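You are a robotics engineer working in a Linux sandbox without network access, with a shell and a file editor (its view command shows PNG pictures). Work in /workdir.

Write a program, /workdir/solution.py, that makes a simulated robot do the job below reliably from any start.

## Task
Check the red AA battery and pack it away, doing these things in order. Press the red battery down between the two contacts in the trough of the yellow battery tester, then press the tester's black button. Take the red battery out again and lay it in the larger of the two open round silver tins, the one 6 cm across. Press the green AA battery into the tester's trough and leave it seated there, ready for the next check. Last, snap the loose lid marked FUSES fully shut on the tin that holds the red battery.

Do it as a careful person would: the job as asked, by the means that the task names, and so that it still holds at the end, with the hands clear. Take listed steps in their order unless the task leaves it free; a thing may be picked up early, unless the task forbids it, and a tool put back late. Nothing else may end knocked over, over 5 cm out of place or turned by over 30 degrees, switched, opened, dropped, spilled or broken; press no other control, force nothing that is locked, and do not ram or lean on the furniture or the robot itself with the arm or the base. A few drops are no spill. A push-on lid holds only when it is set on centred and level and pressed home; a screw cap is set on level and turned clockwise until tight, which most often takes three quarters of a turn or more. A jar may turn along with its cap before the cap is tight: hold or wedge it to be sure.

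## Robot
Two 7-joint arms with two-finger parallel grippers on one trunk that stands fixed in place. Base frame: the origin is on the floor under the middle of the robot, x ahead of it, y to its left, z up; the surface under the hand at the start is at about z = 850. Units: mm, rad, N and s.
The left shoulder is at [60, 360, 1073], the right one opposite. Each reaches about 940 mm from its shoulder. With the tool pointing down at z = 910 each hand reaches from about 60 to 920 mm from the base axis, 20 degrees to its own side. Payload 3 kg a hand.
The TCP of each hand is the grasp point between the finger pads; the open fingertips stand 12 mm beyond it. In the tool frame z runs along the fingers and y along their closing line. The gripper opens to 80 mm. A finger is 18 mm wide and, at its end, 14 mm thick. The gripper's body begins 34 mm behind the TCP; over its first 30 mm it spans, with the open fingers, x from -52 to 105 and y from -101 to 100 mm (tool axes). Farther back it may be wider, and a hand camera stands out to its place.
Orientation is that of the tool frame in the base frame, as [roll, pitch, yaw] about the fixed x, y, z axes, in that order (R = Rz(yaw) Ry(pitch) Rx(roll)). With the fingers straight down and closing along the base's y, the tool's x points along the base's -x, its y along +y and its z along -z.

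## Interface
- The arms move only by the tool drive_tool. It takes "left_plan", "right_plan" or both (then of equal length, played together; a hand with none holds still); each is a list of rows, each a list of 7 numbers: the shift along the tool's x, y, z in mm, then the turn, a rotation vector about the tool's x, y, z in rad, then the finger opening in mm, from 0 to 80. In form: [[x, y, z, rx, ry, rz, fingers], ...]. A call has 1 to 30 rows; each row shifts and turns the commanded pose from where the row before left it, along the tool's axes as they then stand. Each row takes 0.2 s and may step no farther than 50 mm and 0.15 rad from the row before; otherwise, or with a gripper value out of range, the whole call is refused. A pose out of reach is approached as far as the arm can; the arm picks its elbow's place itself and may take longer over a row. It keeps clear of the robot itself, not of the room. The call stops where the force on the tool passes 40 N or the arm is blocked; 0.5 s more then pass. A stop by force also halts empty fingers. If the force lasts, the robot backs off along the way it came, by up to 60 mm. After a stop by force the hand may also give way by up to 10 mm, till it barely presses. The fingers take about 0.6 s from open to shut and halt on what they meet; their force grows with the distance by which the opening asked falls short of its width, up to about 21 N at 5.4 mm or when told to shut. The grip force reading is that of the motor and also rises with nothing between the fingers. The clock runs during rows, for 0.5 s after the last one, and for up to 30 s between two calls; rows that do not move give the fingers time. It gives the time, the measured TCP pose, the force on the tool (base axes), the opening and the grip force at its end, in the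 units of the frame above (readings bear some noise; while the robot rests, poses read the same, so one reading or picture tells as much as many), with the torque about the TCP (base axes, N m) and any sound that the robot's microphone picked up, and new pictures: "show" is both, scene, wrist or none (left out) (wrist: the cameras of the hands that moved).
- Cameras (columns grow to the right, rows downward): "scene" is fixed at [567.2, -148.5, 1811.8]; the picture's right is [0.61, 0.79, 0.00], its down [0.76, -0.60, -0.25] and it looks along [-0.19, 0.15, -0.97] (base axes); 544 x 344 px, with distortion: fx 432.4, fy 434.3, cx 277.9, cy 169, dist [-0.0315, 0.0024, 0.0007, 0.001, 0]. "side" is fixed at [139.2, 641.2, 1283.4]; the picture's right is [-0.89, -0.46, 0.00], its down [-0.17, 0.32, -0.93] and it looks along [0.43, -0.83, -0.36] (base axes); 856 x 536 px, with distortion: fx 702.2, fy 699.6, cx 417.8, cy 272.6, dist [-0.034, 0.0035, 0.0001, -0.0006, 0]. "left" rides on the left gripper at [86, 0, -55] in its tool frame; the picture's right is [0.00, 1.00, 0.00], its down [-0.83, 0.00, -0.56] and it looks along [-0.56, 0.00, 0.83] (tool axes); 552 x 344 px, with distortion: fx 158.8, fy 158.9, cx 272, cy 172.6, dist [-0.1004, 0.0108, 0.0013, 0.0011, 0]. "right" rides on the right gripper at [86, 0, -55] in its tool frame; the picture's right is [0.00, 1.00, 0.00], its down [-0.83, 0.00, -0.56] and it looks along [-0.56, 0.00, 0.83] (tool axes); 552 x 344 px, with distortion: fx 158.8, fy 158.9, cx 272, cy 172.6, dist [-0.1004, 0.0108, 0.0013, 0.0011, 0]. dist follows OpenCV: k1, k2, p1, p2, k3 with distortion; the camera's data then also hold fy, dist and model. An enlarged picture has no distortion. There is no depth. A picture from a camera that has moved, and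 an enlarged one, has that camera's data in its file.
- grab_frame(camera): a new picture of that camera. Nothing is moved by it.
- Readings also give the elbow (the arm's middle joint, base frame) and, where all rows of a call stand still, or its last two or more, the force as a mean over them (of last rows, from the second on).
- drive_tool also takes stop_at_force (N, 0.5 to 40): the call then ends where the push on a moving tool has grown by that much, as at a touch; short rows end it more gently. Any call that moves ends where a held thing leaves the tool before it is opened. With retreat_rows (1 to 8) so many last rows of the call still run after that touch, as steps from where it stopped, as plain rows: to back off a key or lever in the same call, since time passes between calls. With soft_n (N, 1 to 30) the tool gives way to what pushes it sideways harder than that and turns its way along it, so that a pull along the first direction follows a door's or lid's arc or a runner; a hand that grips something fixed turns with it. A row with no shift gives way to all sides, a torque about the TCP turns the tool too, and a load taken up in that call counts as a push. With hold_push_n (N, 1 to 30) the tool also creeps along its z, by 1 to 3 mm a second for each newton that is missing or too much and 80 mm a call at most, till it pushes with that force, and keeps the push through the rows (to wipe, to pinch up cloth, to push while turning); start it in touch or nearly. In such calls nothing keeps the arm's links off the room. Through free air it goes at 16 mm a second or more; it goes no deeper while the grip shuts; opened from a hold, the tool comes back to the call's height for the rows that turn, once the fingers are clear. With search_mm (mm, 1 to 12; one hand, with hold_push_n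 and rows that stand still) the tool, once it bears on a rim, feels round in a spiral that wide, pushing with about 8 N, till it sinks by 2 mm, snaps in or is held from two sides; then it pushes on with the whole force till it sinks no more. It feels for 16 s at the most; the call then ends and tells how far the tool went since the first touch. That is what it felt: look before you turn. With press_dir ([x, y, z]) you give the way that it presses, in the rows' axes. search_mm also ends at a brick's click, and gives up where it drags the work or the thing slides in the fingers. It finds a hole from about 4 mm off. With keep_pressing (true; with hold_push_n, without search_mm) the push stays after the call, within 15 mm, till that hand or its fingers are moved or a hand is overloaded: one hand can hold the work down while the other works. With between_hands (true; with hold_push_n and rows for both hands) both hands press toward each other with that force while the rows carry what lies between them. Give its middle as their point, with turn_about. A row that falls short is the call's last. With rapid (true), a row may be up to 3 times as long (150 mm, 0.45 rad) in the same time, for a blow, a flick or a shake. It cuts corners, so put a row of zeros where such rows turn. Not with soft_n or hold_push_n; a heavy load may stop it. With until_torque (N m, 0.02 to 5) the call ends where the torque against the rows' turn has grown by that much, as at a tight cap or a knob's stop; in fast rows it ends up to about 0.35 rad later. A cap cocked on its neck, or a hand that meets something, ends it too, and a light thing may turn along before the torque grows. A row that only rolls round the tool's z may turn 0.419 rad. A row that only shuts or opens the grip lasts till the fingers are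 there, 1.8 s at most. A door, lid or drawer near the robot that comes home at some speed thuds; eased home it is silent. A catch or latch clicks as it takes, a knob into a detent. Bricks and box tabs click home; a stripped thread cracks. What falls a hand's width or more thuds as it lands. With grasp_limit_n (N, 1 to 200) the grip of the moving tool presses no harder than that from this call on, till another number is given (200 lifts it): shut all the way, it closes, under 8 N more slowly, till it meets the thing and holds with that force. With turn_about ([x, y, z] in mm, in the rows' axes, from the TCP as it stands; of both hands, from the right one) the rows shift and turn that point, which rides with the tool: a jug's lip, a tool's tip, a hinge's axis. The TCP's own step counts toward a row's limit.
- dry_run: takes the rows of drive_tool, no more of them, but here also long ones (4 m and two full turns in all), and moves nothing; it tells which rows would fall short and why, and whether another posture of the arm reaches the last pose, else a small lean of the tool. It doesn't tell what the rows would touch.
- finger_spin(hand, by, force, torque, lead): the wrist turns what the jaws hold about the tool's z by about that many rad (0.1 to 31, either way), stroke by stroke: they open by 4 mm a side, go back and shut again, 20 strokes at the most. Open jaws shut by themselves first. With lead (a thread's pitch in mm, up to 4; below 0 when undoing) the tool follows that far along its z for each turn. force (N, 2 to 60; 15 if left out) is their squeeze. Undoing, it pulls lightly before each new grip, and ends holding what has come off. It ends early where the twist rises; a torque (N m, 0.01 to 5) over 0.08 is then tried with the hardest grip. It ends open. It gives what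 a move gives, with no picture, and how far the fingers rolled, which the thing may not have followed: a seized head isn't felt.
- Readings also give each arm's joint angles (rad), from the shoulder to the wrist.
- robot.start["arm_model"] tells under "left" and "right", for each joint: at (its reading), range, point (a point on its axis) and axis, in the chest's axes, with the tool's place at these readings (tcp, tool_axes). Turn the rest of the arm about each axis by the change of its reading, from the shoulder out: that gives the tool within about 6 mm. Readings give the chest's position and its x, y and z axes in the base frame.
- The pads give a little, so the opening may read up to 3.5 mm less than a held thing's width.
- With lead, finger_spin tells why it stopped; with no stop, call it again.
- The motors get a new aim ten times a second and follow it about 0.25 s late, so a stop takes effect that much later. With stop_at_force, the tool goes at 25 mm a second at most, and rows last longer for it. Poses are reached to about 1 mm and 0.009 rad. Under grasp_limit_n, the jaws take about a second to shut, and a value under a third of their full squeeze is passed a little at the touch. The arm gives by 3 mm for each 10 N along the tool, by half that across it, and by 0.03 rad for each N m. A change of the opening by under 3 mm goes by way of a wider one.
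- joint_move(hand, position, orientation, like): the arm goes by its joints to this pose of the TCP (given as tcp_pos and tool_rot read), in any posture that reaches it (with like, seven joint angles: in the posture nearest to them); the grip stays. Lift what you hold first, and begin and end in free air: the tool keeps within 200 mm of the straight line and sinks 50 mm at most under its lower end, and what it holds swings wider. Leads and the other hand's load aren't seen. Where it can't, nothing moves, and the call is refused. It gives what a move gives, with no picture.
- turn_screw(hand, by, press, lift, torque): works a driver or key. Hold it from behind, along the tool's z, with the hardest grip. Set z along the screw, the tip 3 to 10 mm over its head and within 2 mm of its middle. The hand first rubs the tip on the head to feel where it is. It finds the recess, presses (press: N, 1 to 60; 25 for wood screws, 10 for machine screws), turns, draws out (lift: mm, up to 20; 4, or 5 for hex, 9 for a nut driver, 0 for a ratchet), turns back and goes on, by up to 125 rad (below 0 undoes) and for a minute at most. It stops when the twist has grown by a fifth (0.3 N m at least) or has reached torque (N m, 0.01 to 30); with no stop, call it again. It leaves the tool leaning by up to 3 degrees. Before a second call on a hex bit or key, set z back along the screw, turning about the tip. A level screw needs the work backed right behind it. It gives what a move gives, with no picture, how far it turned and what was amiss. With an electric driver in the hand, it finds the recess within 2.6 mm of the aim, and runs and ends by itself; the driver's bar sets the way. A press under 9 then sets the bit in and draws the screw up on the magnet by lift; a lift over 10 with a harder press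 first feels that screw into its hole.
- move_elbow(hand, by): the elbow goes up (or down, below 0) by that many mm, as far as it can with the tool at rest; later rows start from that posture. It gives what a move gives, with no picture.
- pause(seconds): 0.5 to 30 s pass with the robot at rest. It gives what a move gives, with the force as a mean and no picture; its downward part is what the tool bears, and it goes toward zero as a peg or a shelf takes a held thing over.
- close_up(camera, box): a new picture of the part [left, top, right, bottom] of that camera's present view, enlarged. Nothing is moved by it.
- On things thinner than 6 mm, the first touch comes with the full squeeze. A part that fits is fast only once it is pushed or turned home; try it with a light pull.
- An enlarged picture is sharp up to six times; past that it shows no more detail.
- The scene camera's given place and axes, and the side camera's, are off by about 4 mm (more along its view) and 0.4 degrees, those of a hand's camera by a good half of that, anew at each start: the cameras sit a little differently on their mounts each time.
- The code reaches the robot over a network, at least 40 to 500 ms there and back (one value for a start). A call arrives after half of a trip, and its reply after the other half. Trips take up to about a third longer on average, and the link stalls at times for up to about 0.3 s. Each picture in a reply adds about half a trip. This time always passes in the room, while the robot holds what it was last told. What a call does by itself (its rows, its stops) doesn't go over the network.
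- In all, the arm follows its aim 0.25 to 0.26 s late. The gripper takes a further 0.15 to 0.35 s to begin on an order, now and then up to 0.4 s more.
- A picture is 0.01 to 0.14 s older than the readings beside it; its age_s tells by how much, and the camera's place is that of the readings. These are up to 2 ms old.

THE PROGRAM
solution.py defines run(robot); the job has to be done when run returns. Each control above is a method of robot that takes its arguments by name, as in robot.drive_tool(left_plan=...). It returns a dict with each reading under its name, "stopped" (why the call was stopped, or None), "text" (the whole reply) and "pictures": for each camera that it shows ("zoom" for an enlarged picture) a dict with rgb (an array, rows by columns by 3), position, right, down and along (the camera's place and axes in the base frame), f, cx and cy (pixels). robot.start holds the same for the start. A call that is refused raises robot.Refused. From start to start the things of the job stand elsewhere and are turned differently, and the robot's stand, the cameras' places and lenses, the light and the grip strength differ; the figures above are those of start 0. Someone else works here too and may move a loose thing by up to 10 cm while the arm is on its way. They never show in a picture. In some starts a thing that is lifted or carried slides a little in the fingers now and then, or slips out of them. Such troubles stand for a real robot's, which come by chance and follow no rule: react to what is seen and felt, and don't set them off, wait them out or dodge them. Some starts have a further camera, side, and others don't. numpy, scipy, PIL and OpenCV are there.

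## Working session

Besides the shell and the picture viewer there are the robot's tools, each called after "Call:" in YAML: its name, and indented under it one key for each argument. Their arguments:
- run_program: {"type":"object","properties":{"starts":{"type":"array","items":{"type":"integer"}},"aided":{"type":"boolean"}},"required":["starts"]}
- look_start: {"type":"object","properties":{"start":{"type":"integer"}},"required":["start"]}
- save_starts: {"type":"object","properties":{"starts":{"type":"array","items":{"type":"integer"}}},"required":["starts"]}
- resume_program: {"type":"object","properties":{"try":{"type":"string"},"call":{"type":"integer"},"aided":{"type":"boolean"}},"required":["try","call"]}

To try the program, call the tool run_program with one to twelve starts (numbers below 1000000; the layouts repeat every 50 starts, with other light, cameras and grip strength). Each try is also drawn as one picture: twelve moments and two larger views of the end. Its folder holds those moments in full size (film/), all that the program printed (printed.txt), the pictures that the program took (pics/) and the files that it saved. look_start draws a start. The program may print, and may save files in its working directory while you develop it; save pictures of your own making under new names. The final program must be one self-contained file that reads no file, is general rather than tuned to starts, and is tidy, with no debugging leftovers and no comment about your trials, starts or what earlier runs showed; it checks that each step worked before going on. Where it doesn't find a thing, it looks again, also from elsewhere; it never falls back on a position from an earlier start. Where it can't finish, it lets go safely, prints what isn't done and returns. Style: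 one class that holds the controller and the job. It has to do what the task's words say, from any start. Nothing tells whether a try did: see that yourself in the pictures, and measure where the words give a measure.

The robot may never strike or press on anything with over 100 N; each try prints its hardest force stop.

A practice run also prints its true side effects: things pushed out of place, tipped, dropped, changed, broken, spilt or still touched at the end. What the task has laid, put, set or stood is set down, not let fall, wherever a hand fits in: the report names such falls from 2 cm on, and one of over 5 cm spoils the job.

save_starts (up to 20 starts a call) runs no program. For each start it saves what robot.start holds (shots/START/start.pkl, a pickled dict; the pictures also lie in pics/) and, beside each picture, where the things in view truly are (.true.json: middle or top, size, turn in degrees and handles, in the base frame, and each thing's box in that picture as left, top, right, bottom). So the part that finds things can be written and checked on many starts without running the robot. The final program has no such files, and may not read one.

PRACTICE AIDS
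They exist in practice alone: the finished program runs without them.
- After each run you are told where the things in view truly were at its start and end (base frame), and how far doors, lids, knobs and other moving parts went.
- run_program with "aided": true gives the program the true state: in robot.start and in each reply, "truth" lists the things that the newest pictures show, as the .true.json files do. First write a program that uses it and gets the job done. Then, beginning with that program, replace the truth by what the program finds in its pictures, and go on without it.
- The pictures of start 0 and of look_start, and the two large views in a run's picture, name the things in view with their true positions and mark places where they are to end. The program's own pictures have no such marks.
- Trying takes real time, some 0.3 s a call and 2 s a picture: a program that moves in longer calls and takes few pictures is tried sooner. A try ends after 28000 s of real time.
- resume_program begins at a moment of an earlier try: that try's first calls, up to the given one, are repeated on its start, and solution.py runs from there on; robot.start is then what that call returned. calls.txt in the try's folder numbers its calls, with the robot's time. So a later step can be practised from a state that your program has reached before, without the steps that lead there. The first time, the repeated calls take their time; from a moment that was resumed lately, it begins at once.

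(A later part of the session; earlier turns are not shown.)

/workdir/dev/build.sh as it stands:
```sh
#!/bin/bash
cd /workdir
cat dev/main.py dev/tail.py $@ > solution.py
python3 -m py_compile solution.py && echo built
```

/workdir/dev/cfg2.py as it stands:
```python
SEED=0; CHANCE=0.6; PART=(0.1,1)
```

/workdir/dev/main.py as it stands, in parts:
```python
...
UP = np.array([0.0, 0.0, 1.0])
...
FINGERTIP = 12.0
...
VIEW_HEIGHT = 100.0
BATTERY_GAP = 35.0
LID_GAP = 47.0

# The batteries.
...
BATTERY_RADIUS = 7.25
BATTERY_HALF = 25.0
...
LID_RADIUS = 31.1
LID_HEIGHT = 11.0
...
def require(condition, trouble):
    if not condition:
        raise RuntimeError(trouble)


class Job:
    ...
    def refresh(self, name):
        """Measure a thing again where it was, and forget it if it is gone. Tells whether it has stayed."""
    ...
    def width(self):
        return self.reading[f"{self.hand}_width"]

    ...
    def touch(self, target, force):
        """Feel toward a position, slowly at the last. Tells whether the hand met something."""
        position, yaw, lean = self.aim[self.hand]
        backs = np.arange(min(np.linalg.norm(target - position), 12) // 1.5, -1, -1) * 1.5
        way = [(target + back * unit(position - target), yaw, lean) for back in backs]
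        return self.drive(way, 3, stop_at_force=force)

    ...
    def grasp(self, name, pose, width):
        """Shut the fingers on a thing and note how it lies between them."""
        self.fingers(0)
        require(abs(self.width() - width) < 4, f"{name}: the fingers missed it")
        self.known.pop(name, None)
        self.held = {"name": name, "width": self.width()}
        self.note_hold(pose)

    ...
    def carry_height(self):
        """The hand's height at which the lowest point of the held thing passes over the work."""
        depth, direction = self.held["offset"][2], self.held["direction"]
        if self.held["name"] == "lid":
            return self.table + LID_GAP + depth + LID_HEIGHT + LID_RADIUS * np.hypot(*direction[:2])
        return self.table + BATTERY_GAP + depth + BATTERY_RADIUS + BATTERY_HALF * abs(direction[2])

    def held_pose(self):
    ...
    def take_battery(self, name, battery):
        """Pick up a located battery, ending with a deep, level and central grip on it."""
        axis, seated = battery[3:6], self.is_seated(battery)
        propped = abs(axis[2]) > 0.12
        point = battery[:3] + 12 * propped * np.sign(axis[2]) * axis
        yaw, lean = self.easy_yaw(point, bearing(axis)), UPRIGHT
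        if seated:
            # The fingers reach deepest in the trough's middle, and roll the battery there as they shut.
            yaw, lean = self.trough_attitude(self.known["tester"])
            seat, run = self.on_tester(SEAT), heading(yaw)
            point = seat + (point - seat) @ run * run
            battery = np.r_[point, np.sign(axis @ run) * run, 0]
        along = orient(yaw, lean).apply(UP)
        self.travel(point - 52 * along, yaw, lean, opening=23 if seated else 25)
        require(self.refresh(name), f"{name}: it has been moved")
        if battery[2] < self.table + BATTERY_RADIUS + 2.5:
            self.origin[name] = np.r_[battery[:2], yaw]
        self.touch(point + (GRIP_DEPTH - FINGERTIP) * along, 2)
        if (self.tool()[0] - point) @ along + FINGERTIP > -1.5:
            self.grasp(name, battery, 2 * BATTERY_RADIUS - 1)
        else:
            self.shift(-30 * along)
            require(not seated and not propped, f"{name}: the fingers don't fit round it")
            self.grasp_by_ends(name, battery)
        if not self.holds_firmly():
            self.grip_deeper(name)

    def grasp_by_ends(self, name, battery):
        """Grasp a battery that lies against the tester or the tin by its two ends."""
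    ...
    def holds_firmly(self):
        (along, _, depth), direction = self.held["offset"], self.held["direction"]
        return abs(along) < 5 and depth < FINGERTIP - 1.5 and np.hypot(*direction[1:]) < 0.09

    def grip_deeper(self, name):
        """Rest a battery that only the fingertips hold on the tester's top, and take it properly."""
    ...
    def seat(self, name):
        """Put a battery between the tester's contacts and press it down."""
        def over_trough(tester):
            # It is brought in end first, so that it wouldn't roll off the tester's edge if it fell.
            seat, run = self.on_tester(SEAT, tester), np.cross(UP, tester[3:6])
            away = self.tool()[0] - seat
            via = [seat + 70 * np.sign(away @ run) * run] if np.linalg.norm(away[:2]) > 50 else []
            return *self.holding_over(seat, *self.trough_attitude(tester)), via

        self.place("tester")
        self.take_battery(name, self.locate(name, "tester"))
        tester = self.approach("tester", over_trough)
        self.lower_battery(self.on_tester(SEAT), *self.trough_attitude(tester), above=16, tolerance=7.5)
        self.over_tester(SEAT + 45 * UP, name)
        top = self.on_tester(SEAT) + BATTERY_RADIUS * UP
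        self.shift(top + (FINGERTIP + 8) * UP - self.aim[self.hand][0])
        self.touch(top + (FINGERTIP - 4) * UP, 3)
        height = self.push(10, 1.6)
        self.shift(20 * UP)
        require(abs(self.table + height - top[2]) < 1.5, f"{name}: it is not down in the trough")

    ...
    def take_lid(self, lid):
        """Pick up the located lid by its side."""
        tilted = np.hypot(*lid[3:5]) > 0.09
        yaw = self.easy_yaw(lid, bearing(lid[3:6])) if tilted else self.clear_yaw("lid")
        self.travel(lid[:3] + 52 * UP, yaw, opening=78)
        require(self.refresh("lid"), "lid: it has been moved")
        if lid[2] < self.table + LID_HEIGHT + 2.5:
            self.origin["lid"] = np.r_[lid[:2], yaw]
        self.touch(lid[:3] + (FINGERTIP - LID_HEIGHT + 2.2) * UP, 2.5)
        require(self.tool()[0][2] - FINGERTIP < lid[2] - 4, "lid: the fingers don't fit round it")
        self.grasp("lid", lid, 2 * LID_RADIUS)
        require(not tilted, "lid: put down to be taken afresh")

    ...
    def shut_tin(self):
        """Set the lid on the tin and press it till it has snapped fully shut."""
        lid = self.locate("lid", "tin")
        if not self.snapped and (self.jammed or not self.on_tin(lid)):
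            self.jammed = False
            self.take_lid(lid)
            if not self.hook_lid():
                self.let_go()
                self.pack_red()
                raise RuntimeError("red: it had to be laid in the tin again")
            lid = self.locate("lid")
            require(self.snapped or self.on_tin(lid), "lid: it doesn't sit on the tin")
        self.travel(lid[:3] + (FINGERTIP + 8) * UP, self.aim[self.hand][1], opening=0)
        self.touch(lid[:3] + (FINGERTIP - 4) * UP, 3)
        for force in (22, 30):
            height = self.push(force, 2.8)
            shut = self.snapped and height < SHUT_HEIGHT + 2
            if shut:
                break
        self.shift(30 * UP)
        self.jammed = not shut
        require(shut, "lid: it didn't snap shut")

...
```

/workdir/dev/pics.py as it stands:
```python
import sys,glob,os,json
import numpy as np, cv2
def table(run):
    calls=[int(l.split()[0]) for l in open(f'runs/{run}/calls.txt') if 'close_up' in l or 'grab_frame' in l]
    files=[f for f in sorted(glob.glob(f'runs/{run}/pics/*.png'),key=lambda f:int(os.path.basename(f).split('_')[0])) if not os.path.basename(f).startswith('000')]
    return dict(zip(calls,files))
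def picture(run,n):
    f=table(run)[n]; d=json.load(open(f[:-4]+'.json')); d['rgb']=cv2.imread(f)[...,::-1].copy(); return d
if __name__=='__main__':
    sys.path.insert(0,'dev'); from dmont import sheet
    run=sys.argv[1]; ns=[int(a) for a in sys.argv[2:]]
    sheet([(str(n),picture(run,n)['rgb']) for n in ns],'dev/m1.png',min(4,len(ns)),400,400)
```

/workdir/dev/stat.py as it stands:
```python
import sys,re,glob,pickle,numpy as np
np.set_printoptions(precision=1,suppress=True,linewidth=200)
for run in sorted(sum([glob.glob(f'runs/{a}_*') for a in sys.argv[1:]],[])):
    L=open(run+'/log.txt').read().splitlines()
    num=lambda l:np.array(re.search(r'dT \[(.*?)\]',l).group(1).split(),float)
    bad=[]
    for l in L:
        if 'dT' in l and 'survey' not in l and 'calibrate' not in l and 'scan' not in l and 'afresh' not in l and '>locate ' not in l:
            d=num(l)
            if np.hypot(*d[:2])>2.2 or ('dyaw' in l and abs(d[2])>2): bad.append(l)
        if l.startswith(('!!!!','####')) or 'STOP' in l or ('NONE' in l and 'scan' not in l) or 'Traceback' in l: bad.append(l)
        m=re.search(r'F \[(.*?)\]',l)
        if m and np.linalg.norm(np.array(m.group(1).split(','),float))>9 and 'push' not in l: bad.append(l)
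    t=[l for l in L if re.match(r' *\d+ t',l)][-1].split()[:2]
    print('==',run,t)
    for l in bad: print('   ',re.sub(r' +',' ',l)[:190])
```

Call:
run_program:
  starts: [7,8,9,10,16,17,18,19]
  aided: true

```text
start 7: the program ran to its end; ended at 309 s after 224 calls; force stops 0; side effects: none; picture: runs/021_start7/film.png
truly, at the start (base frame, mm): aa battery middle [576.0, 274.0, 857.0], turned 5.0 degrees; cell tester trough top [611.0, 120.0, 862.0], turned -90.0 degrees; cell tester test button middle [665.0, 89.0, 876.0], slid to -0.0 (shut 0.0, open 5.0); fuse tin middle [484.0, -96.0, 862.0], turned -1.0 degrees; aa battery middle [516.0, 25.0, 857.0], turned -180.0 degrees; fuse tin lid middle [590.0, -160.0, 856.0], turned -90.0 degrees; cell tester spring contact middle [611.0, 150.0, 869.0], slid to -0.0 (shut 0.0, open 1.0); cell tester middle [644.0, 120.0, 862.0], turned -90.0 degrees; pick-up magnet middle [740.0, -30.0, 872.0], turned -90.0 degrees; aa battery middle [737.0, 400.0, 857.0], turned -82.0 degrees; kitchen scale tare button middle [764.0, 45.0, 869.0], slid to -0.0 (shut 0.0, open 2.0)
truly, at the end (base frame, mm): aa battery middle [489.0, -105.0, 861.0], turned -91.0 degrees; cell tester trough top [614.0, 119.0, 862.0], turned -90.0 degrees; cell tester test button middle [667.0, 88.0, 876.0], slid to -0.0 (shut 0.0, open 5.0); fuse tin middle [491.0, -104.0, 862.0], turned -2.0 degrees; aa battery middle [612.0, 121.0, 869.0], turned 90.0 degrees; fuse tin lid middle [491.0, -105.0, 871.0], turned -93.0 degrees; cell tester spring contact middle [614.0, 149.0, 869.0], slid to -0.0 (shut 0.0, open 1.0); aa battery middle [737.0, 400.0, 857.0], turned -82.0 degrees; cell tester middle [646.0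, 119.0, 862.0], turned -90.0 degrees; cell tester plunger contact middle [614.0, 87.0, 869.0], slid to 0.0 (shut 0.0, open 7.0)
truly, parts that move: cell tester test button slides from 0 (shut) to 5 (open) mm: -0 at the start, -0 to 5 on the way, -0 at the end; cell tester spring contact slides from 0 (shut) to 1 (open) mm: -0 at the start, -0 to 0.2 on the way, -0 at the end; kitchen scale tare button slides from 0 (shut) to 2 (open) mm: -0 at the start, -0 to -0 on the way, -0 at the end; cell tester plunger contact slides from 0 (shut) to 7 (open) mm: 0 at the start, 0 to 5.1 on the way, 0 at the end
Setback: red: slipped out of the fingers
Done: seat the red battery in the tester and press the button
Setback: red: slipped out of the fingers
Done: lay the red battery in the large tin
Setback: green: slipped out of the fingers
Setback: green: put down to be taken afresh
Setback: green: slipped out of the fingers
Done: seat the green battery in the tester
Done: snap the lid shut on the tin
Done: confirm that the green battery is still seated

start 8: the program ran to its end; ended at 365 s after 227 calls; force stops 0; side effects: none; picture: runs/021_start8/film.png
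truly, at the start (base frame, mm): aa battery middle [643.0, 368.0, 857.0], turned -56.0 degrees; cell tester trough top [661.0, 120.0, 862.0], turned -90.0 degrees; cell tester test button middle [715.0, 89.0, 876.0], slid to -0.0 (shut 0.0, open 5.0); fuse tin middle [739.0, -198.0, 862.0], turned 134.0 degrees; aa battery middle [588.0, 34.0, 857.0], turned 141.0 degrees; cell tester spring contact middle [661.0, 150.0, 869.0], slid to -0.0 (shut 0.0, open 1.0); cell tester middle [694.0, 120.0, 862.0], turned -90.0 degrees; fuse tin lid middle [640.0, -160.0, 856.0], turned -90.0 degrees; aa battery middle [787.0, 400.0, 857.0], turned -82.0 degrees; kitchen scale tare button middle [814.0, 45.0, 869.0], slid to -0.0 (shut 0.0, open 2.0)
truly, at the end (base frame, mm): aa battery middle [740.0, -198.0, 861.0], turned -91.0 degrees; cell tester trough top [661.0, 120.0, 862.0], turned -90.0 degrees; cell tester test button middle [715.0, 89.0, 876.0], slid to -0.0 (shut 0.0, open 5.0); fuse tin middle [743.0, -197.0, 862.0], turned 134.0 degrees; aa battery middle [659.0, 121.0, 869.0], turned 90.0 degrees; cell tester spring contact middle [661.0, 150.0, 869.0], slid to -0.0 (shut 0.0, open 1.0); aa battery middle [787.0, 400.0, 857.0], turned -82.0 degrees; fuse tin lid middle [743.0, -197.0, 871.0], turned -95.0 degrees; cell tester plunger contact middle [661.0, 88.0, 869.0], slid to 0.0 (shut 0.0, open 7.0); cell tester middle [694.0, 120.0, 862.0], turned -90.0 degrees
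truly, parts that move: cell tester test button slides from 0 (shut) to 5 (open) mm: -0 at the start, -0 to 5 on the way, -0 at the end; cell tester spring contact slides from 0 (shut) to 1 (open) mm: -0 at the start, -0 to 0.2 on the way, -0 at the end; kitchen scale tare button slides from 0 (shut) to 2 (open) mm: -0 at the start, -0 to -0 on the way, -0 at the end; cell tester plunger contact slides from 0 (shut) to 7 (open) mm: 0 at the start, 0 to 5.2 on the way, 0 at the end; blue binder clip jaw turns from 0 (shut) to 38 (open) degrees: -0 at the start, -0 to -0 on the way, -0 at the end; blue binder clip lever turns from 0 (shut) to 160 (open) degrees: -0 at the start, -0 to -0 on the way, -0 at the end; blue binder clip lever turns from 0 (shut) to 160 (open) degrees: -0 at the start, -0 to -0 on the way, -0 at the end; blue binder clip lever turns from 0 (shut) to 160 (open) degrees: -0 at the start, -0 to -0 on the way, -0 at the end
Setback: red: slipped out of the fingers
Done: seat the red battery in the tester and press the button
Setback: red: slipped out of the fingers
Done: lay the red battery in the large tin
Setback: green: slipped out of the fingers
Setback: green: put down to be taken afresh
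Done: seat the green battery in the tester
Setback: lid: slipped out of the fingers
Done: snap the lid shut on the tin
Done: confirm that the green battery is still seated

start 9: the program ran to its end; ended at 294 s after 190 calls; force stops 0; side effects: none; picture: runs/021_start9/film.png
truly, at the start (base frame, mm): aa battery middle [584.0, 194.0, 857.0], turned -164.0 degrees; cell tester trough top [611.0, 20.0, 862.0], turned -90.0 degrees; cell tester test button middle [665.0, -11.0, 876.0], slid to -0.0 (shut 0.0, open 5.0); fuse tin middle [697.0, -308.0, 862.0], turned -36.0 degrees; aa battery middle [558.0, -61.0, 857.0], turned 65.0 degrees; fuse tin lid middle [590.0, -260.0, 856.0], turned -90.0 degrees; cell tester plunger contact middle [611.0, -12.0, 869.0], slid to 0.0 (shut 0.0, open 7.0); cell tester middle [644.0, 20.0, 862.0], turned -90.0 degrees; pick-up magnet middle [740.0, -130.0, 872.0], turned -90.0 degrees; aa battery middle [737.0, 300.0, 857.0], turned -82.0 degrees; kitchen scale tare button middle [764.0, -55.0, 869.0], slid to -0.0 (shut 0.0, open 2.0); silver disc tin middle [837.0, -478.0, 871.0], turned -90.0 degrees; kitchen scale middle [850.0, 0.0, 859.0], turned -90.0 degrees
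truly, at the end (base frame, mm): aa battery middle [706.0, -309.0, 861.0], turned 88.0 degrees; cell tester trough top [612.0, 20.0, 862.0], turned -90.0 degrees; cell tester test button middle [666.0, -11.0, 876.0], slid to -0.0 (shut 0.0, open 5.0); fuse tin middle [706.0, -309.0, 862.0], turned -37.0 degrees; aa battery middle [614.0, 21.0, 869.0], turned 90.0 degrees; fuse tin lid middle [706.0, -309.0, 871.0], turned -96.0 degrees; aa battery middle [737.0, 300.0, 857.0], turned -82.0 degrees; paint brush middle [580.0, 700.0, 788.0], turned -86.0 degrees
truly, parts that move: cell tester test button slides from 0 (shut) to 5 (open) mm: -0 at the start, -0 to 5 on the way, -0 at the end; cell tester plunger contact slides from 0 (shut) to 7 (open) mm: 0 at the start, 0 to 5.2 on the way, 0 at the end; kitchen scale tare button slides from 0 (shut) to 2 (open) mm: -0 at the start, -0 to -0 on the way, -0 at the end; cell tester spring contact slides from 0 (shut) to 1 (open) mm: -0 at the start, -0 to 0.2 on the way, -0 at the end; blue binder clip jaw turns from 0 (shut) to 38 (open) degrees: -0 at the start, -0 to -0 on the way, -0 at the end; blue binder clip lever turns from 0 (shut) to 160 (open) degrees: -0 at the start, -0 to -0 on the way, -0 at the end; blue binder clip lever turns from 0 (shut) to 160 (open) degrees: -0 at the start, -0 to -0 on the way, -0 at the end; blue binder clip lever turns from 0 (shut) to 160 (open) degrees: -0 at the start, -0 to -0 on the way, -0 at the end
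Done: seat the red battery in the tester and press the button
Setback: red: slipped out of the fingers
Done: lay the red battery in the large tin
Setback: green: slipped out of the fingers
Done: seat the green battery in the tester
Done: snap the lid shut on the tin
Done: confirm that the green battery is still seated

start 10: the program ran to its end; ended at 618 s after 612 calls; force stops 0; side effects: none; picture: runs/021_start10/film.png
truly, at the start (base frame, mm): aa battery middle [547.0, 306.0, 857.0], turned -115.0 degrees; cell tester trough top [561.0, 120.0, 862.0], turned -90.0 degrees; cell tester test button middle [615.0, 89.0, 876.0], slid to -0.0 (shut 0.0, open 5.0); fuse tin middle [449.0, -55.0, 862.0], turned 69.0 degrees; aa battery middle [524.0, 29.0, 857.0], turned 0.0 degrees; fuse tin lid middle [540.0, -160.0, 856.0], turned -90.0 degrees; pick-up magnet middle [690.0, -30.0, 872.0], turned -90.0 degrees; cell tester plunger contact middle [561.0, 88.0, 869.0], slid to 0.0 (shut 0.0, open 7.0); cell tester middle [594.0, 120.0, 862.0], turned -90.0 degrees; kitchen scale tare button middle [714.0, 45.0, 869.0], slid to -0.0 (shut 0.0, open 2.0); aa battery middle [687.0, 400.0, 857.0], turned -82.0 degrees; silver disc tin middle [787.0, -378.0, 871.0], turned -90.0 degrees; kitchen scale middle [800.0, 100.0, 859.0], turned -90.0 degrees
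truly, at the end (base frame, mm): aa battery middle [447.0, -55.0, 861.0], turned -62.0 degrees; cell tester trough top [561.0, 119.0, 862.0], turned -90.0 degrees; cell tester test button middle [614.0, 88.0, 876.0], slid to -0.0 (shut 0.0, open 5.0); fuse tin middle [448.0, -56.0, 862.0], turned 69.0 degrees; aa battery middle [563.0, 119.0, 869.0], turned -90.0 degrees; aa battery middle [687.0, 400.0, 857.0], turned -82.0 degrees; fuse tin lid middle [464.0, -76.0, 871.0], turned -94.0 degrees; cell tester middle [593.0, 119.0, 862.0], turned -90.0 degrees; cell tester plunger contact middle [561.0, 87.0, 869.0], slid to 0.0 (shut 0.0, open 7.0); silver disc tin middle [787.0, -378.0, 871.0], turned -90.0 degrees; glass bowl middle [749.0, -584.0, 890.0], turned -90.0 degrees; small binder clip jaw middle [769.0, -598.0, 879.0], turned to -0.0 degrees (shut 0.0, open 38.0)
truly, parts that move: cell tester test button slides from 0 (shut) to 5 (open) mm: -0 at the start, -0 to 5 on the way, -0 at the end; cell tester plunger contact slides from 0 (shut) to 7 (open) mm: 0 at the start, 0 to 5.2 on the way, 0 at the end; kitchen scale tare button slides from 0 (shut) to 2 (open) mm: -0 at the start, -0 to -0 on the way, -0 at the end; cell tester spring contact slides from 0 (shut) to 1 (open) mm: -0 at the start, -0 to 0.2 on the way, -0 at the end; small binder clip jaw turns from 0 (shut) to 38 (open) degrees: -0 at the start, -0 to -0 on the way, -0 at the end; blue binder clip jaw turns from 0 (shut) to 38 (open) degrees: -0 at the start, -0 to -0 on the way, -0 at the end
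Setback: red: slipped out of the fingers
Setback: red: put down to be taken afresh
Done: seat the red battery in the tester and press the button
Setback: red: slipped out of the fingers
Done: lay the red battery in the large tin
Setback: green: slipped out of the fingers
Done: seat the green battery in the tester
Setback: lid: slipped out of the fingers
Setback: lid: it has been moved
Setback: lid: it has been moved
Setback: lid: it has been moved
Setback: lid: it has been moved
Setback: lid: it has been moved
Setback: lid: it has been moved
Setback: lid: it has been moved
NOT done: snap the lid shut on the tin
NOT done: confirm that the green battery is still seated

start 16: the program ran to its end; ended at 252 s after 166 calls; force stops 0; side effects: none; picture: runs/021_start16/film.png
truly, at the start (base frame, mm): aa battery middle [589.0, 166.0, 857.0], turned 15.0 degrees; cell tester trough top [611.0, 20.0, 862.0], turned -90.0 degrees; cell tester test button middle [665.0, -11.0, 876.0], slid to -0.0 (shut 0.0, open 5.0); fuse tin middle [558.0, -127.0, 862.0], turned 176.0 degrees; aa battery middle [519.0, -47.0, 857.0], turned -102.0 degrees; cell tester spring contact middle [611.0, 50.0, 869.0], slid to -0.0 (shut 0.0, open 1.0); fuse tin lid middle [590.0, -260.0, 856.0], turned -90.0 degrees; cell tester middle [644.0, 20.0, 862.0], turned -90.0 degrees; pick-up magnet middle [740.0, -130.0, 872.0], turned -90.0 degrees; aa battery middle [737.0, 300.0, 857.0], turned -82.0 degrees; kitchen scale tare button middle [764.0, -55.0, 869.0], slid to -0.0 (shut 0.0, open 2.0); kitchen scale middle [850.0, 0.0, 859.0], turned -90.0 degrees; silver disc tin middle [837.0, -478.0, 871.0], turned -90.0 degrees; steel parts dish middle [925.0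, 185.0, 871.0], turned -90.0 degrees; screw tin lid middle [880.0, 325.0, 867.0], turned -90.0 degrees; screw tin middle [880.0, 325.0, 861.0], turned -90.0 degrees
truly, at the end (base frame, mm): aa battery middle [567.0, -120.0, 861.0], turned -91.0 degrees; cell tester trough top [613.0, 20.0, 862.0], turned -90.0 degrees; cell tester test button middle [666.0, -12.0, 876.0], slid to -0.0 (shut 0.0, open 5.0); fuse tin middle [566.0, -121.0, 862.0], turned 176.0 degrees; aa battery middle [613.0, 19.0, 869.0], turned -90.0 degrees; fuse tin lid middle [566.0, -121.0, 870.0], turned -64.0 degrees; aa battery middle [737.0, 300.0, 857.0], turned -82.0 degrees; paint brush middle [580.0, 700.0, 788.0], turned -86.0 degrees
truly, parts that move: cell tester test button slides from 0 (shut) to 5 (open) mm: -0 at the start, -0 to 5 on the way, -0 at the end; cell tester spring contact slides from 0 (shut) to 1 (open) mm: -0 at the start, -0 to 0.2 on the way, -0 at the end; kitchen scale tare button slides from 0 (shut) to 2 (open) mm: -0 at the start, -0 to -0 on the way, -0 at the end; cell tester plunger contact slides from 0 (shut) to 7 (open) mm: 0 at the start, 0 to 5.2 on the way, 0 at the end; blue binder clip jaw turns from 0 (shut) to 38 (open) degrees: -0 at the start, -0 to -0 on the way, -0 at the end
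Setback: red: slipped out of the fingers
Done: seat the red battery in the tester and press the button
Done: lay the red battery in the large tin
Done: seat the green battery in the tester
Done: snap the lid shut on the tin
Done: confirm that the green battery is still seated

start 17: the program ran to its end; ended at 269 s after 186 calls; force stops 0; side effects: none; picture: runs/021_start17/film.png
truly, at the start (base frame, mm): aa battery middle [661.0, 202.0, 857.0], turned -133.0 degrees; cell tester trough top [661.0, 70.0, 862.0], turned -90.0 degrees; cell tester test button middle [715.0, 39.0, 876.0], slid to -0.0 (shut 0.0, open 5.0); fuse tin middle [765.0, -172.0, 862.0], turned 178.0 degrees; aa battery middle [593.0, 10.0, 857.0], turned 7.0 degrees; fuse tin lid middle [640.0, -210.0, 856.0], turned -90.0 degrees; cell tester middle [694.0, 70.0, 862.0], turned -90.0 degrees; cell tester plunger contact middle [661.0, 38.0, 869.0], slid to 0.0 (shut 0.0, open 7.0); aa battery middle [787.0, 350.0, 857.0], turned -82.0 degrees; kitchen scale tare button middle [814.0, -5.0, 869.0], slid to -0.0 (shut 0.0, open 2.0); pick-up magnet middle [790.0, -80.0, 872.0], turned -90.0 degrees; screw tin lid middle [930.0, 375.0, 867.0], turned -90.0 degrees; kitchen scale middle [900.0, 50.0, 859.0], turned -90.0 degrees; screw tin middle [930.0, 375.0, 861.0], turned -90.0 degrees; steel parts dish middle [975.0, 235.0, 871.0], turned -90.0 degrees
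truly, at the end (base frame, mm): aa battery middle [771.0, -171.0, 861.0], turned -92.0 degrees; cell tester trough top [662.0, 70.0, 862.0], turned -91.0 degrees; cell tester test button middle [715.0, 37.0, 876.0], slid to -0.0 (shut 0.0, open 5.0); fuse tin middle [772.0, -171.0, 862.0], turned 177.0 degrees; aa battery middle [663.0, 68.0, 869.0], turned 89.0 degrees; aa battery middle [787.0, 350.0, 857.0], turned -82.0 degrees; cell tester spring contact middle [663.0, 99.0, 869.0], slid to -0.0 (shut 0.0, open 1.0)
truly, parts that move: cell tester test button slides from 0 (shut) to 5 (open) mm: -0 at the start, -0 to 5 on the way, -0 at the end; cell tester plunger contact slides from 0 (shut) to 7 (open) mm: 0 at the start, 0 to 5.2 on the way, 0 at the end; kitchen scale tare button slides from 0 (shut) to 2 (open) mm: -0 at the start, -0 to -0 on the way, -0 at the end; cell tester spring contact slides from 0 (shut) to 1 (open) mm: -0 at the start, -0 to 0.2 on the way, -0 at the end; blue binder clip jaw turns from 0 (shut) to 38 (open) degrees: -0 at the start, -0 to -0 on the way, -0 at the end; blue binder clip lever turns from 0 (shut) to 160 (open) degrees: -0 at the start, -0 to -0 on the way, -0 at the end; blue binder clip lever turns from 0 (shut) to 160 (open) degrees: -0 at the start, -0 to -0 on the way, -0 at the end
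Done: seat the red battery in the tester and press the button
Setback: red: slipped out of the fingers
Done: lay the red battery in the large tin
Done: seat the green battery in the tester
Setback: lid: slipped out of the fingers
Done: snap the lid shut on the tin
Done: confirm that the green battery is still seated

start 18: the program ran to its end; ended at 528 s after 346 calls; force stops 0; side effects: cell on the floor; cell was dropped, not set down; picture: runs/021_start18/film.png
truly, at the start (base frame, mm): aa battery middle [590.0, 273.0, 857.0], turned -175.0 degrees; cell tester trough top [611.0, 120.0, 862.0], turned -90.0 degrees; cell tester test button middle [665.0, 89.0, 876.0], slid to -0.0 (shut 0.0, open 5.0); fuse tin middle [697.0, -117.0, 862.0], turned 173.0 degrees; aa battery middle [539.0, 55.0, 857.0], turned 102.0 degrees; fuse tin lid middle [590.0, -160.0, 856.0], turned -90.0 degrees; cell tester spring contact middle [611.0, 150.0, 869.0], slid to -0.0 (shut 0.0, open 1.0); cell tester middle [644.0, 120.0, 862.0], turned -90.0 degrees; cell tester plunger contact middle [611.0, 88.0, 869.0], slid to 0.0 (shut 0.0, open 7.0); aa battery middle [737.0, 400.0, 857.0], turned -82.0 degrees; pick-up magnet middle [740.0, -30.0, 872.0], turned -90.0 degrees; kitchen scale tare button middle [764.0, 45.0, 869.0], slid to -0.0 (shut 0.0, open 2.0); silver disc tin middle [837.0, -378.0, 871.0], turned -90.0 degrees; kitchen scale middle [850.0, 100.0, 859.0], turned -90.0 degrees; screw tin lid middle [880.0, 425.0, 867.0], turned -90.0 degrees; screw tin middle [880.0, 425.0, 861.0], turned -90.0 degrees
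truly, at the end (base frame, mm): aa battery middle [-148.0, -81.0, 7.0], turned 121.0 degrees; cell tester trough top [614.0, 120.0, 862.0], turned -90.0 degrees; cell tester test button middle [668.0, 88.0, 876.0], slid to -0.0 (shut 0.0, open 5.0); fuse tin middle [697.0, -117.0, 862.0], turned 173.0 degrees; aa battery middle [539.0, 55.0, 857.0], turned 102.0 degrees; fuse tin lid middle [590.0, -160.0, 856.0], turned -90.0 degrees; aa battery middle [737.0, 400.0, 857.0], turned -82.0 degrees; cell tester middle [647.0, 120.0, 862.0], turned -90.0 degrees; cell tester plunger contact middle [614.0, 87.0, 869.0], slid to 0.0 (shut 0.0, open 7.0)
truly, parts that move: cell tester test button slides from 0 (shut) to 5 (open) mm: -0 at the start, -0 to 5 on the way, -0 at the end; cell tester spring contact slides from 0 (shut) to 1 (open) mm: -0 at the start, -0 to 0.2 on the way, -0 at the end; cell tester plunger contact slides from 0 (shut) to 7 (open) mm: 0 at the start, 0 to 5.2 on the way, 0 at the end; kitchen scale tare button slides from 0 (shut) to 2 (open) mm: -0 at the start, -0 to -0 on the way, -0 at the end; blue binder clip jaw turns from 0 (shut) to 38 (open) degrees: -0 at the start, -0 to -0 on the way, -0 at the end
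Done: seat the red battery in the tester and press the button
Setback: red: slipped out of the fingers
Setback: red: not found
Setback: red: not found
Setback: red: not found
Setback: red: not found
Setback: red: not found
Setback: red: not found
Setback: red: not found
NOT done: lay the red battery in the large tin
NOT done: seat the green battery in the tester
NOT done: snap the lid shut on the tin
NOT done: confirm that the green battery is still seated

start 19: the program ran to its end; ended at 621 s after 381 calls; force stops 0; side effects: cell on the floor; picture: runs/021_start19/film.png
truly, at the start (base frame, mm): aa battery middle [552.0, 117.0, 857.0], turned 155.0 degrees; cell tester trough top [561.0, 20.0, 862.0], turned -90.0 degrees; cell tester test button middle [615.0, -11.0, 876.0], slid to -0.0 (shut 0.0, open 5.0); fuse tin middle [642.0, -251.0, 862.0], turned 1.0 degrees; aa battery middle [487.0, -41.0, 857.0], turned -55.0 degrees; fuse tin lid middle [540.0, -260.0, 856.0], turned -90.0 degrees; cell tester plunger contact middle [561.0, -12.0, 869.0], slid to 0.0 (shut 0.0, open 7.0); cell tester middle [594.0, 20.0, 862.0], turned -90.0 degrees; pick-up magnet middle [690.0, -130.0, 872.0], turned -90.0 degrees
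truly, at the end (base frame, mm): aa battery middle [315.0, 105.0, 7.0], turned 79.0 degrees; cell tester trough top [562.0, 20.0, 862.0], turned -90.0 degrees; cell tester test button middle [616.0, -11.0, 876.0], slid to -0.0 (shut 0.0, open 5.0); fuse tin middle [642.0, -251.0, 862.0], turned 1.0 degrees; aa battery middle [487.0, -41.0, 857.0], turned -55.0 degrees; fuse tin lid middle [540.0, -260.0, 856.0], turned -90.0 degrees; aa battery middle [687.0, 300.0, 857.0], turned -82.0 degrees; silver disc tin middle [787.0, -478.0, 871.0], turned -90.0 degrees; pick-up magnet middle [690.0, -130.0, 872.0], turned -90.0 degrees; paint brush middle [530.0, 700.0, 788.0], turned -86.0 degrees
truly, parts that move: cell tester test button slides from 0 (shut) to 5 (open) mm: -0 at the start, -0 to 5 on the way, -0 at the end; cell tester plunger contact slides from 0 (shut) to 7 (open) mm: 0 at the start, 0 to 5.2 on the way, 0 at the end; cell tester spring contact slides from 0 (shut) to 1 (open) mm: -0 at the start, -0 to 0.2 on the way, -0 at the end; kitchen scale tare button slides from 0 (shut) to 2 (open) mm: -0 at the start, -0 to -0 on the way, -0 at the end; blue binder clip jaw turns from 0 (shut) to 38 (open) degrees: -0 at the start, -0 to -0 on the way, -0 at the end
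Setback: red: slipped out of the fingers
Setback: red: put down to be taken afresh
Done: seat the red battery in the tester and press the button
Setback: red: slipped out of the fingers
Setback: red: not found
Setback: red: not found
Setback: red: not found
Setback: red: not found
Setback: red: not found
Setback: red: not found
Setback: red: not found
NOT done: lay the red battery in the large tin
NOT done: seat the green battery in the tester
NOT done: snap the lid shut on the tin
NOT done: confirm that the green battery is still seated
```

```bash
cd /workdir; python3 dev/stat.py 021 | cut -c1-200 | grep -v "not found" | head -120
```

```text
== runs/021_start10 ['612', 't617.7']
    #### DROP ('red', 'test_red') test_red>seat>approach>travel at [558.68 137.96 900.16] goal [558.27 120.1 900.16]
    !!!! RuntimeError('red: slipped out of the fingers')
    !!!! RuntimeError('red: put down to be taken afresh')
    #### DROP ('red', 'pack_red') pack_red>approach>travel at [470.22 -27.23 899.82] goal [447.47 -55.53 899.82]
    !!!! RuntimeError('red: slipped out of the fingers')
    #### DROP ('green', 'seat') seat>lower_battery at [557.96 120.24 895.41] goal [558.01 120.3 894.54]
    !!!! RuntimeError('green: slipped out of the fingers')
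    #### DROP ('lid', 'shut_tin') shut_tin>hook_lid at [465.66 -76.68 909.03] goal [438.44 -46.92 902.22]
    !!!! RuntimeError('lid: slipped out of the fingers')
    219 sight shut_tin>locate lid afresh NONE at [466.24 -76.98 878.89] 0.62 
    230 sight shut_tin>locate lid afresh NONE at [463.12 -74.22 880.03] 0.61 
     stereo lid [465.5 -78.48 875.08 0.33 -0.41 0.85 0.43] 0.62 dT [ 1.5 -2.48 4.08]
    253 sight shut_tin>take_lid>refresh lid NONE at [465.5 -78.48 875.08] 0.51 
    !!!! RuntimeError('lid: it has been moved')
    273 sight shut_tin>locate lid afresh NONE at [466.26 -77.26 879.18] 0.61 
    285 sight shut_tin>locate lid afresh NONE at [463.1 -74.21 880.1 ] 0.62 
     stereo lid [465.78 -78.61 874.84 0.34 -0.41 0.85 0.47] 0.63 dT [ 1.78 -2.61 3.84]
    308 sight shut_tin>take_lid>refresh lid NONE at [465.78 -78.61 874.84] 0.54 
    !!!! RuntimeError('lid: it has been moved')
    328 sight shut_tin>locate lid afresh NONE at [466.14 -77.17 878.82] 0.61 
    340 sight shut_tin>locate lid afresh NONE at [463.12 -74.22 880.03] 0.61 
    359 sight shut_tin>locate lid afresh NONE at [462.9 -79.12 882.24] 0.74 
     stereo lid [465.07 -78.03 875.16 0.35 -0.39 0.85 0.39] 0.78 dT [ 1.07 -2.03 4.16]
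    375 sight shut_tin>take_lid>refresh lid NONE at [465.07 -78.03 875.16] 0.51 
    !!!! RuntimeError('lid: it has been moved')
    395 sight shut_tin>locate lid afresh NONE at [466.33 -77. 879.16] 0.6 
    406 sight shut_tin>locate lid afresh NONE at [463.35 -74.22 880.04] 0.62 
     stereo lid [465.28 -78.48 876.33 0.33 -0.41 0.85 0.12] 0.63 dT [ 1.28 -2.48 5.33]
    429 sight shut_tin>take_lid>refresh lid NONE at [465.28 -78.48 876.33] 0.51 
    !!!! RuntimeError('lid: it has been moved')
    449 sight shut_tin>locate lid afresh NONE at [466.2 -77. 878.94] 0.6 
    460 sight shut_tin>locate lid afresh NONE at [463.28 -74.44 880.21] 0.62 
    479 sight shut_tin>locate lid afresh NONE at [463.08 -78.55 880.23] 0.7 
     stereo lid [465.25 -78.06 876.01 0.35 -0.4 0.85 0.25] 0.78 dT [ 1.25 -2.06 5.01]
    502 sight shut_tin>take_lid>refresh lid NONE at [465.25 -78.06 876.01] 0.52 
    !!!! RuntimeError('lid: it has been moved')
    522 sight shut_tin>locate lid afresh NONE at [466.53 -77.36 878.99] 0.6 
    533 sight shut_tin>locate lid afresh NONE at [463.03 -74.33 880.09] 0.62 
     stereo lid [465.28 -78.73 876.63 0.33 -0.41 0.85 -0. ] 0.61 dT [ 1.28 -2.73 5.63]
    556 sight shut_tin>take_lid>refresh lid NONE at [465.28 -78.73 876.63] 0.52 
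    !!!! RuntimeError('lid: it has been moved')
    576 sight shut_tin>locate lid afresh NONE at [466.22 -77.35 879.29] 0.6 
    587 sight shut_tin>locate lid afresh NONE at [463.31 -74.34 879.91] 0.61 
     stereo lid [465.3 -78.61 876.69 0.33 -0.41 0.85 -0.07] 0.62 dT [ 1.3 -2.61 5.69]
    610 sight shut_tin>take_lid>refresh lid NONE at [465.3 -78.61 876.69] 0.53 
    !!!! RuntimeError('lid: it has been moved')
== runs/021_start16 ['166', 't251.7']
    #### DROP ('red', 'test_red') test_red>seat>approach>travel at [608.36 101.34 899.71] goal [609.57 20.27 899.71]
    !!!! RuntimeError('red: slipped out of the fingers')
== runs/021_start17 ['186', 't269.3']
    #### DROP ('red', 'pack_red') pack_red>take_battery>grip_deeper>to_shelf>set_down>travel at [667.22 70.73 904.25] goal [687.43 68.52 904.25]
    !!!! RuntimeError('red: slipped out of the fingers')
    #### DROP ('lid', 'shut_tin') shut_tin>hook_lid>approach>travel at [ 666.25 -202.25 911.23] goal [ 804.27 -161.76 911.23]
    !!!! RuntimeError('lid: slipped out of the fingers')
== runs/021_start18 ['346', 't527.9']
    #### DROP ('red', 'pack_red') pack_red>take_battery>grip_deeper>to_shelf>set_down>travel at [618.38 120.21 904.43] goal [640.54 118.63 904.43]
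    !!!! RuntimeError('red: slipped out of the fingers')
== runs/021_start19 ['381', 't621.0']
    #### DROP ('red', 'test_red') test_red>seat>approach>travel at [559.19 45.35 898.94] goal [558.54 20.31 898.94]
    !!!! RuntimeError('red: slipped out of the fingers')
    !!!! RuntimeError('red: put down to be taken afresh')
    #### DROP ('red', 'pack_red') pack_red>take_battery>grip_deeper>to_shelf>set_down>travel at [562.01 22.01 904.55] goal [588.56 20.4 904.55]
    !!!! RuntimeError('red: slipped out of the fingers')
== runs/021_start7 ['224', 't308.9']
    #### DROP ('red', 'test_red') test_red>seat>approach>travel at [599.3 217.3 899.68] goal [608.68 117.36 899.68]
    !!!! RuntimeError('red: slipped out of the fingers')
    #### DROP ('red', 'pack_red') pack_red>take_battery>grip_deeper>to_shelf>set_down>travel at [626.67 119.41 904.17] goal [638.99 118.38 904.17]
    !!!! RuntimeError('red: slipped out of the fingers')
    #### DROP ('green', 'seat') seat>approach>travel at [610.74 95.36 900.51] goal [610.07 118.27 900.51]
    !!!! RuntimeError('green: slipped out of the fingers')
    !!!! RuntimeError('green: put down to be taken afresh')
    !!!! RuntimeError('green: slipped out of the fingers')
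== runs/021_start8 ['227', 't364.9']
    #### DROP ('red', 'test_red') test_red>seat>approach>travel at [660.16 185.72 902.42] goal [657.72 119.49 902.42]
    !!!! RuntimeError('red: slipped out of the fingers')
     52 sight test_red>seat>lower_battery>check_hold red [661.76 116.13 886.19 -0. -1. 0.01 -0.89] 0.8 dT [ 0.76 -2.87 -0.81] dyaw -0.1 tilt 133
    #### DROP ('red', 'pack_red') pack_red>approach>travel at [ 721.61 -199.61 900.94] goal [ 735.61 -199.75 900.94]
    !!!! RuntimeError('red: slipped out of the fingers')
    #### DROP ('green', 'seat') seat>approach>travel at [658.54 111.47 899.47] goal [658.39 119.52 899.47]
    !!!! RuntimeError('green: slipped out of the fingers')
    !!!! RuntimeError('green: put down to be taken afresh')
    #### DROP ('lid', 'shut_tin') shut_tin>hook_lid>approach>travel at [ 639.33 -160.28 905.47] goal [ 775.4 -190.57 911.49]
    !!!! RuntimeError('lid: slipped out of the fingers')
    208 sight shut_tin>hook_lid>check_hold lid [ 728.65 -201.81 901.74 -0.16 -0.03 0.99 -0. ] 0.93 dT [-2.35 -0.81 4.74]
== runs/021_start9 ['190', 't293.6']
    #### DROP ('red', 'pack_red') pack_red>approach>travel at [ 638.79 -289.4 900.99] goal [ 692.5 -308.02 900.99]
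    !!!! RuntimeError('red: slipped out of the fingers')
     94 sight pack_red>in_tin tin afresh NONE at [ 637.53 -293.95 856.7 ] 0.59 
    #### DROP ('green', 'seat') seat>approach>travel at [593.01 -54.76 901.28] goal [608.73 19.04 901.28]
    !!!! RuntimeError('green: slipped out of the fingers')
    152 sight seat>over_tester green [612.62 19.15 869.55 -0.01 1. -0.04 -0.77] 0.92 dT [-1.38 -1.85 0.55] dyaw 0.5 tilt 13
```

```bash
cd /workdir; for r in runs/0{1[0-9],2[0-9]}_*; do [ -f $r/log.txt ] && awk -v r=$r '/#### DROP/{d=NR} /slipped out/{ if (NR-d>4 || d==0) {print r; print "   " p2; print "   " p1}} /^ *[0-9]+ t[0-9]/{p2=p1; p1=$0}' $r/log.txt; done | cut -c1-220; python3 dev/pics.py 021_start10 219 253 359 375
```

```text
runs/016_start1
   155 t217.9 r wrapped>seat>take_battery>grasp>fingers>drive rows1 [580.3, -10.0, 863.8] F [-0.2, 0.0, 0.4] w 13.2 
   156 t220.2 r wrapped>seat>approach>travel>move>drive rows15 [590.5, 21.0, 911.0] F [0.2, 0.2, -0.3] w 0.1 STOP stopped in row 9 (right hand): the held thing left the tool; the commanded pose is now the
runs/018_start23
    32 t55.2 l test_red>seat>take_battery>grasp>fingers>drive rows1 [603.8, 360.7, 862.4] F [-0.1, 0.3, 0.2] w 13.2 
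    33 t58.4 l test_red>seat>approach>travel>move>drive rows16 [605.7, 219.7, 910.4] F [-0.2, -1.2, -0.9] w 0.0 STOP stopped in row 11 (left hand): the held thing left the tool; the commanded pose is now the measured one
runs/018_start55
    35 t40.0 l test_red>seat>take_battery>grasp>fingers>drive rows1 [582.1, 129.5, 863.8] F [-0.6, 0.7, 0.2] w 13.6 
    36 t42.7 l test_red>seat>approach>travel>move>drive rows11 [605.5, 25.2, 911.1] F [-0.6, -0.5, -0.4] w 0.0 STOP stopped in row 10 (left hand): the held thing left the tool; the commanded pose is now the measured one
runs/021_start7
   155 t213.2 l seat>take_battery>grasp>fingers>drive rows1 [636.1, 120.5, 888.5] F [0.3, 0.2, -1.3] w 13.5 
   156 t214.6 l seat>approach>travel>move>drive rows4 [610.5, 119.6, 899.1] F [-0.6, 0.3, -0.9] w 0.0 
```

View /workdir/dev/m1.png

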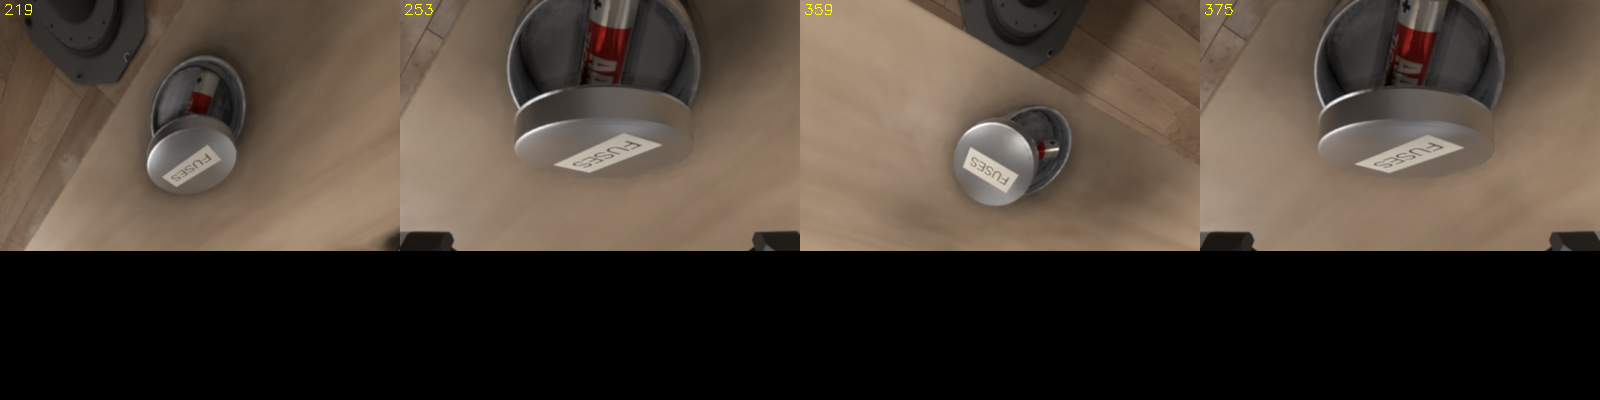

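```bash
cd /workdir; python3 - <<'E'
s=open('dev/main.py').read()
def rep(old,new):
    global s
    assert s.count(old)==1,old
    s=s.replace(old,new)
rep('''BATTERY_GAP = 35.0
''','''BATTERY_GAP = 35.0
SHELF_GAP = 27.5
''')
rep('''        self.held = {"name": name, "width": self.width()}
''','''        self.held = {"name": name, "width": self.width(), "gap": LID_GAP if name == "lid" else BATTERY_GAP}
''')
rep('''        depth, direction = self.held["offset"][2], self.held["direction"]
        if self.held["name"] == "lid":
            return self.table + LID_GAP + depth + LID_HEIGHT + LID_RADIUS * np.hypot(*direction[:2])
        return self.table + BATTERY_GAP + depth + BATTERY_RADIUS + BATTERY_HALF * abs(direction[2])
''','''        height, direction = self.table + self.held["gap"] + self.held["offset"][2], self.held["direction"]
        if self.held["name"] == "lid":
            return height + LID_HEIGHT + LID_RADIUS * np.hypot(*direction[:2])
        return height + BATTERY_RADIUS + BATTERY_HALF * abs(direction[2])
''')
rep('''        if not self.holds_firmly():
            self.grip_deeper(name)
''','''        if not self.holds_firmly():
            self.held["gap"] = SHELF_GAP if seated else BATTERY_GAP
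            self.grip_deeper(name)
''')
rep('''        require(self.refresh("lid"), "lid: it has been moved")
''','''        require(tilted or self.refresh("lid"), "lid: it has been moved")
''')
rep('''        self.touch(top + (FINGERTIP - 4) * UP, 3)
''','''        require(self.touch(top + (FINGERTIP - 5) * UP, 3), f"{name}: it was not felt in the trough")
''')
rep('''        self.touch(lid[:3] + (FINGERTIP - 4) * UP, 3)
''','''        require(self.touch(lid[:3] + (FINGERTIP - 8) * UP, 3), "lid: it was not felt on the tin")
''')
open('dev/main.py','w').write(s)
E
echo "SEED=1; CHANCE=0.7; PART=(0.2,1)" > dev/cfg2.py; dev/build.sh dev/faults2.py dev/cfg2.py
```

```text
built
```

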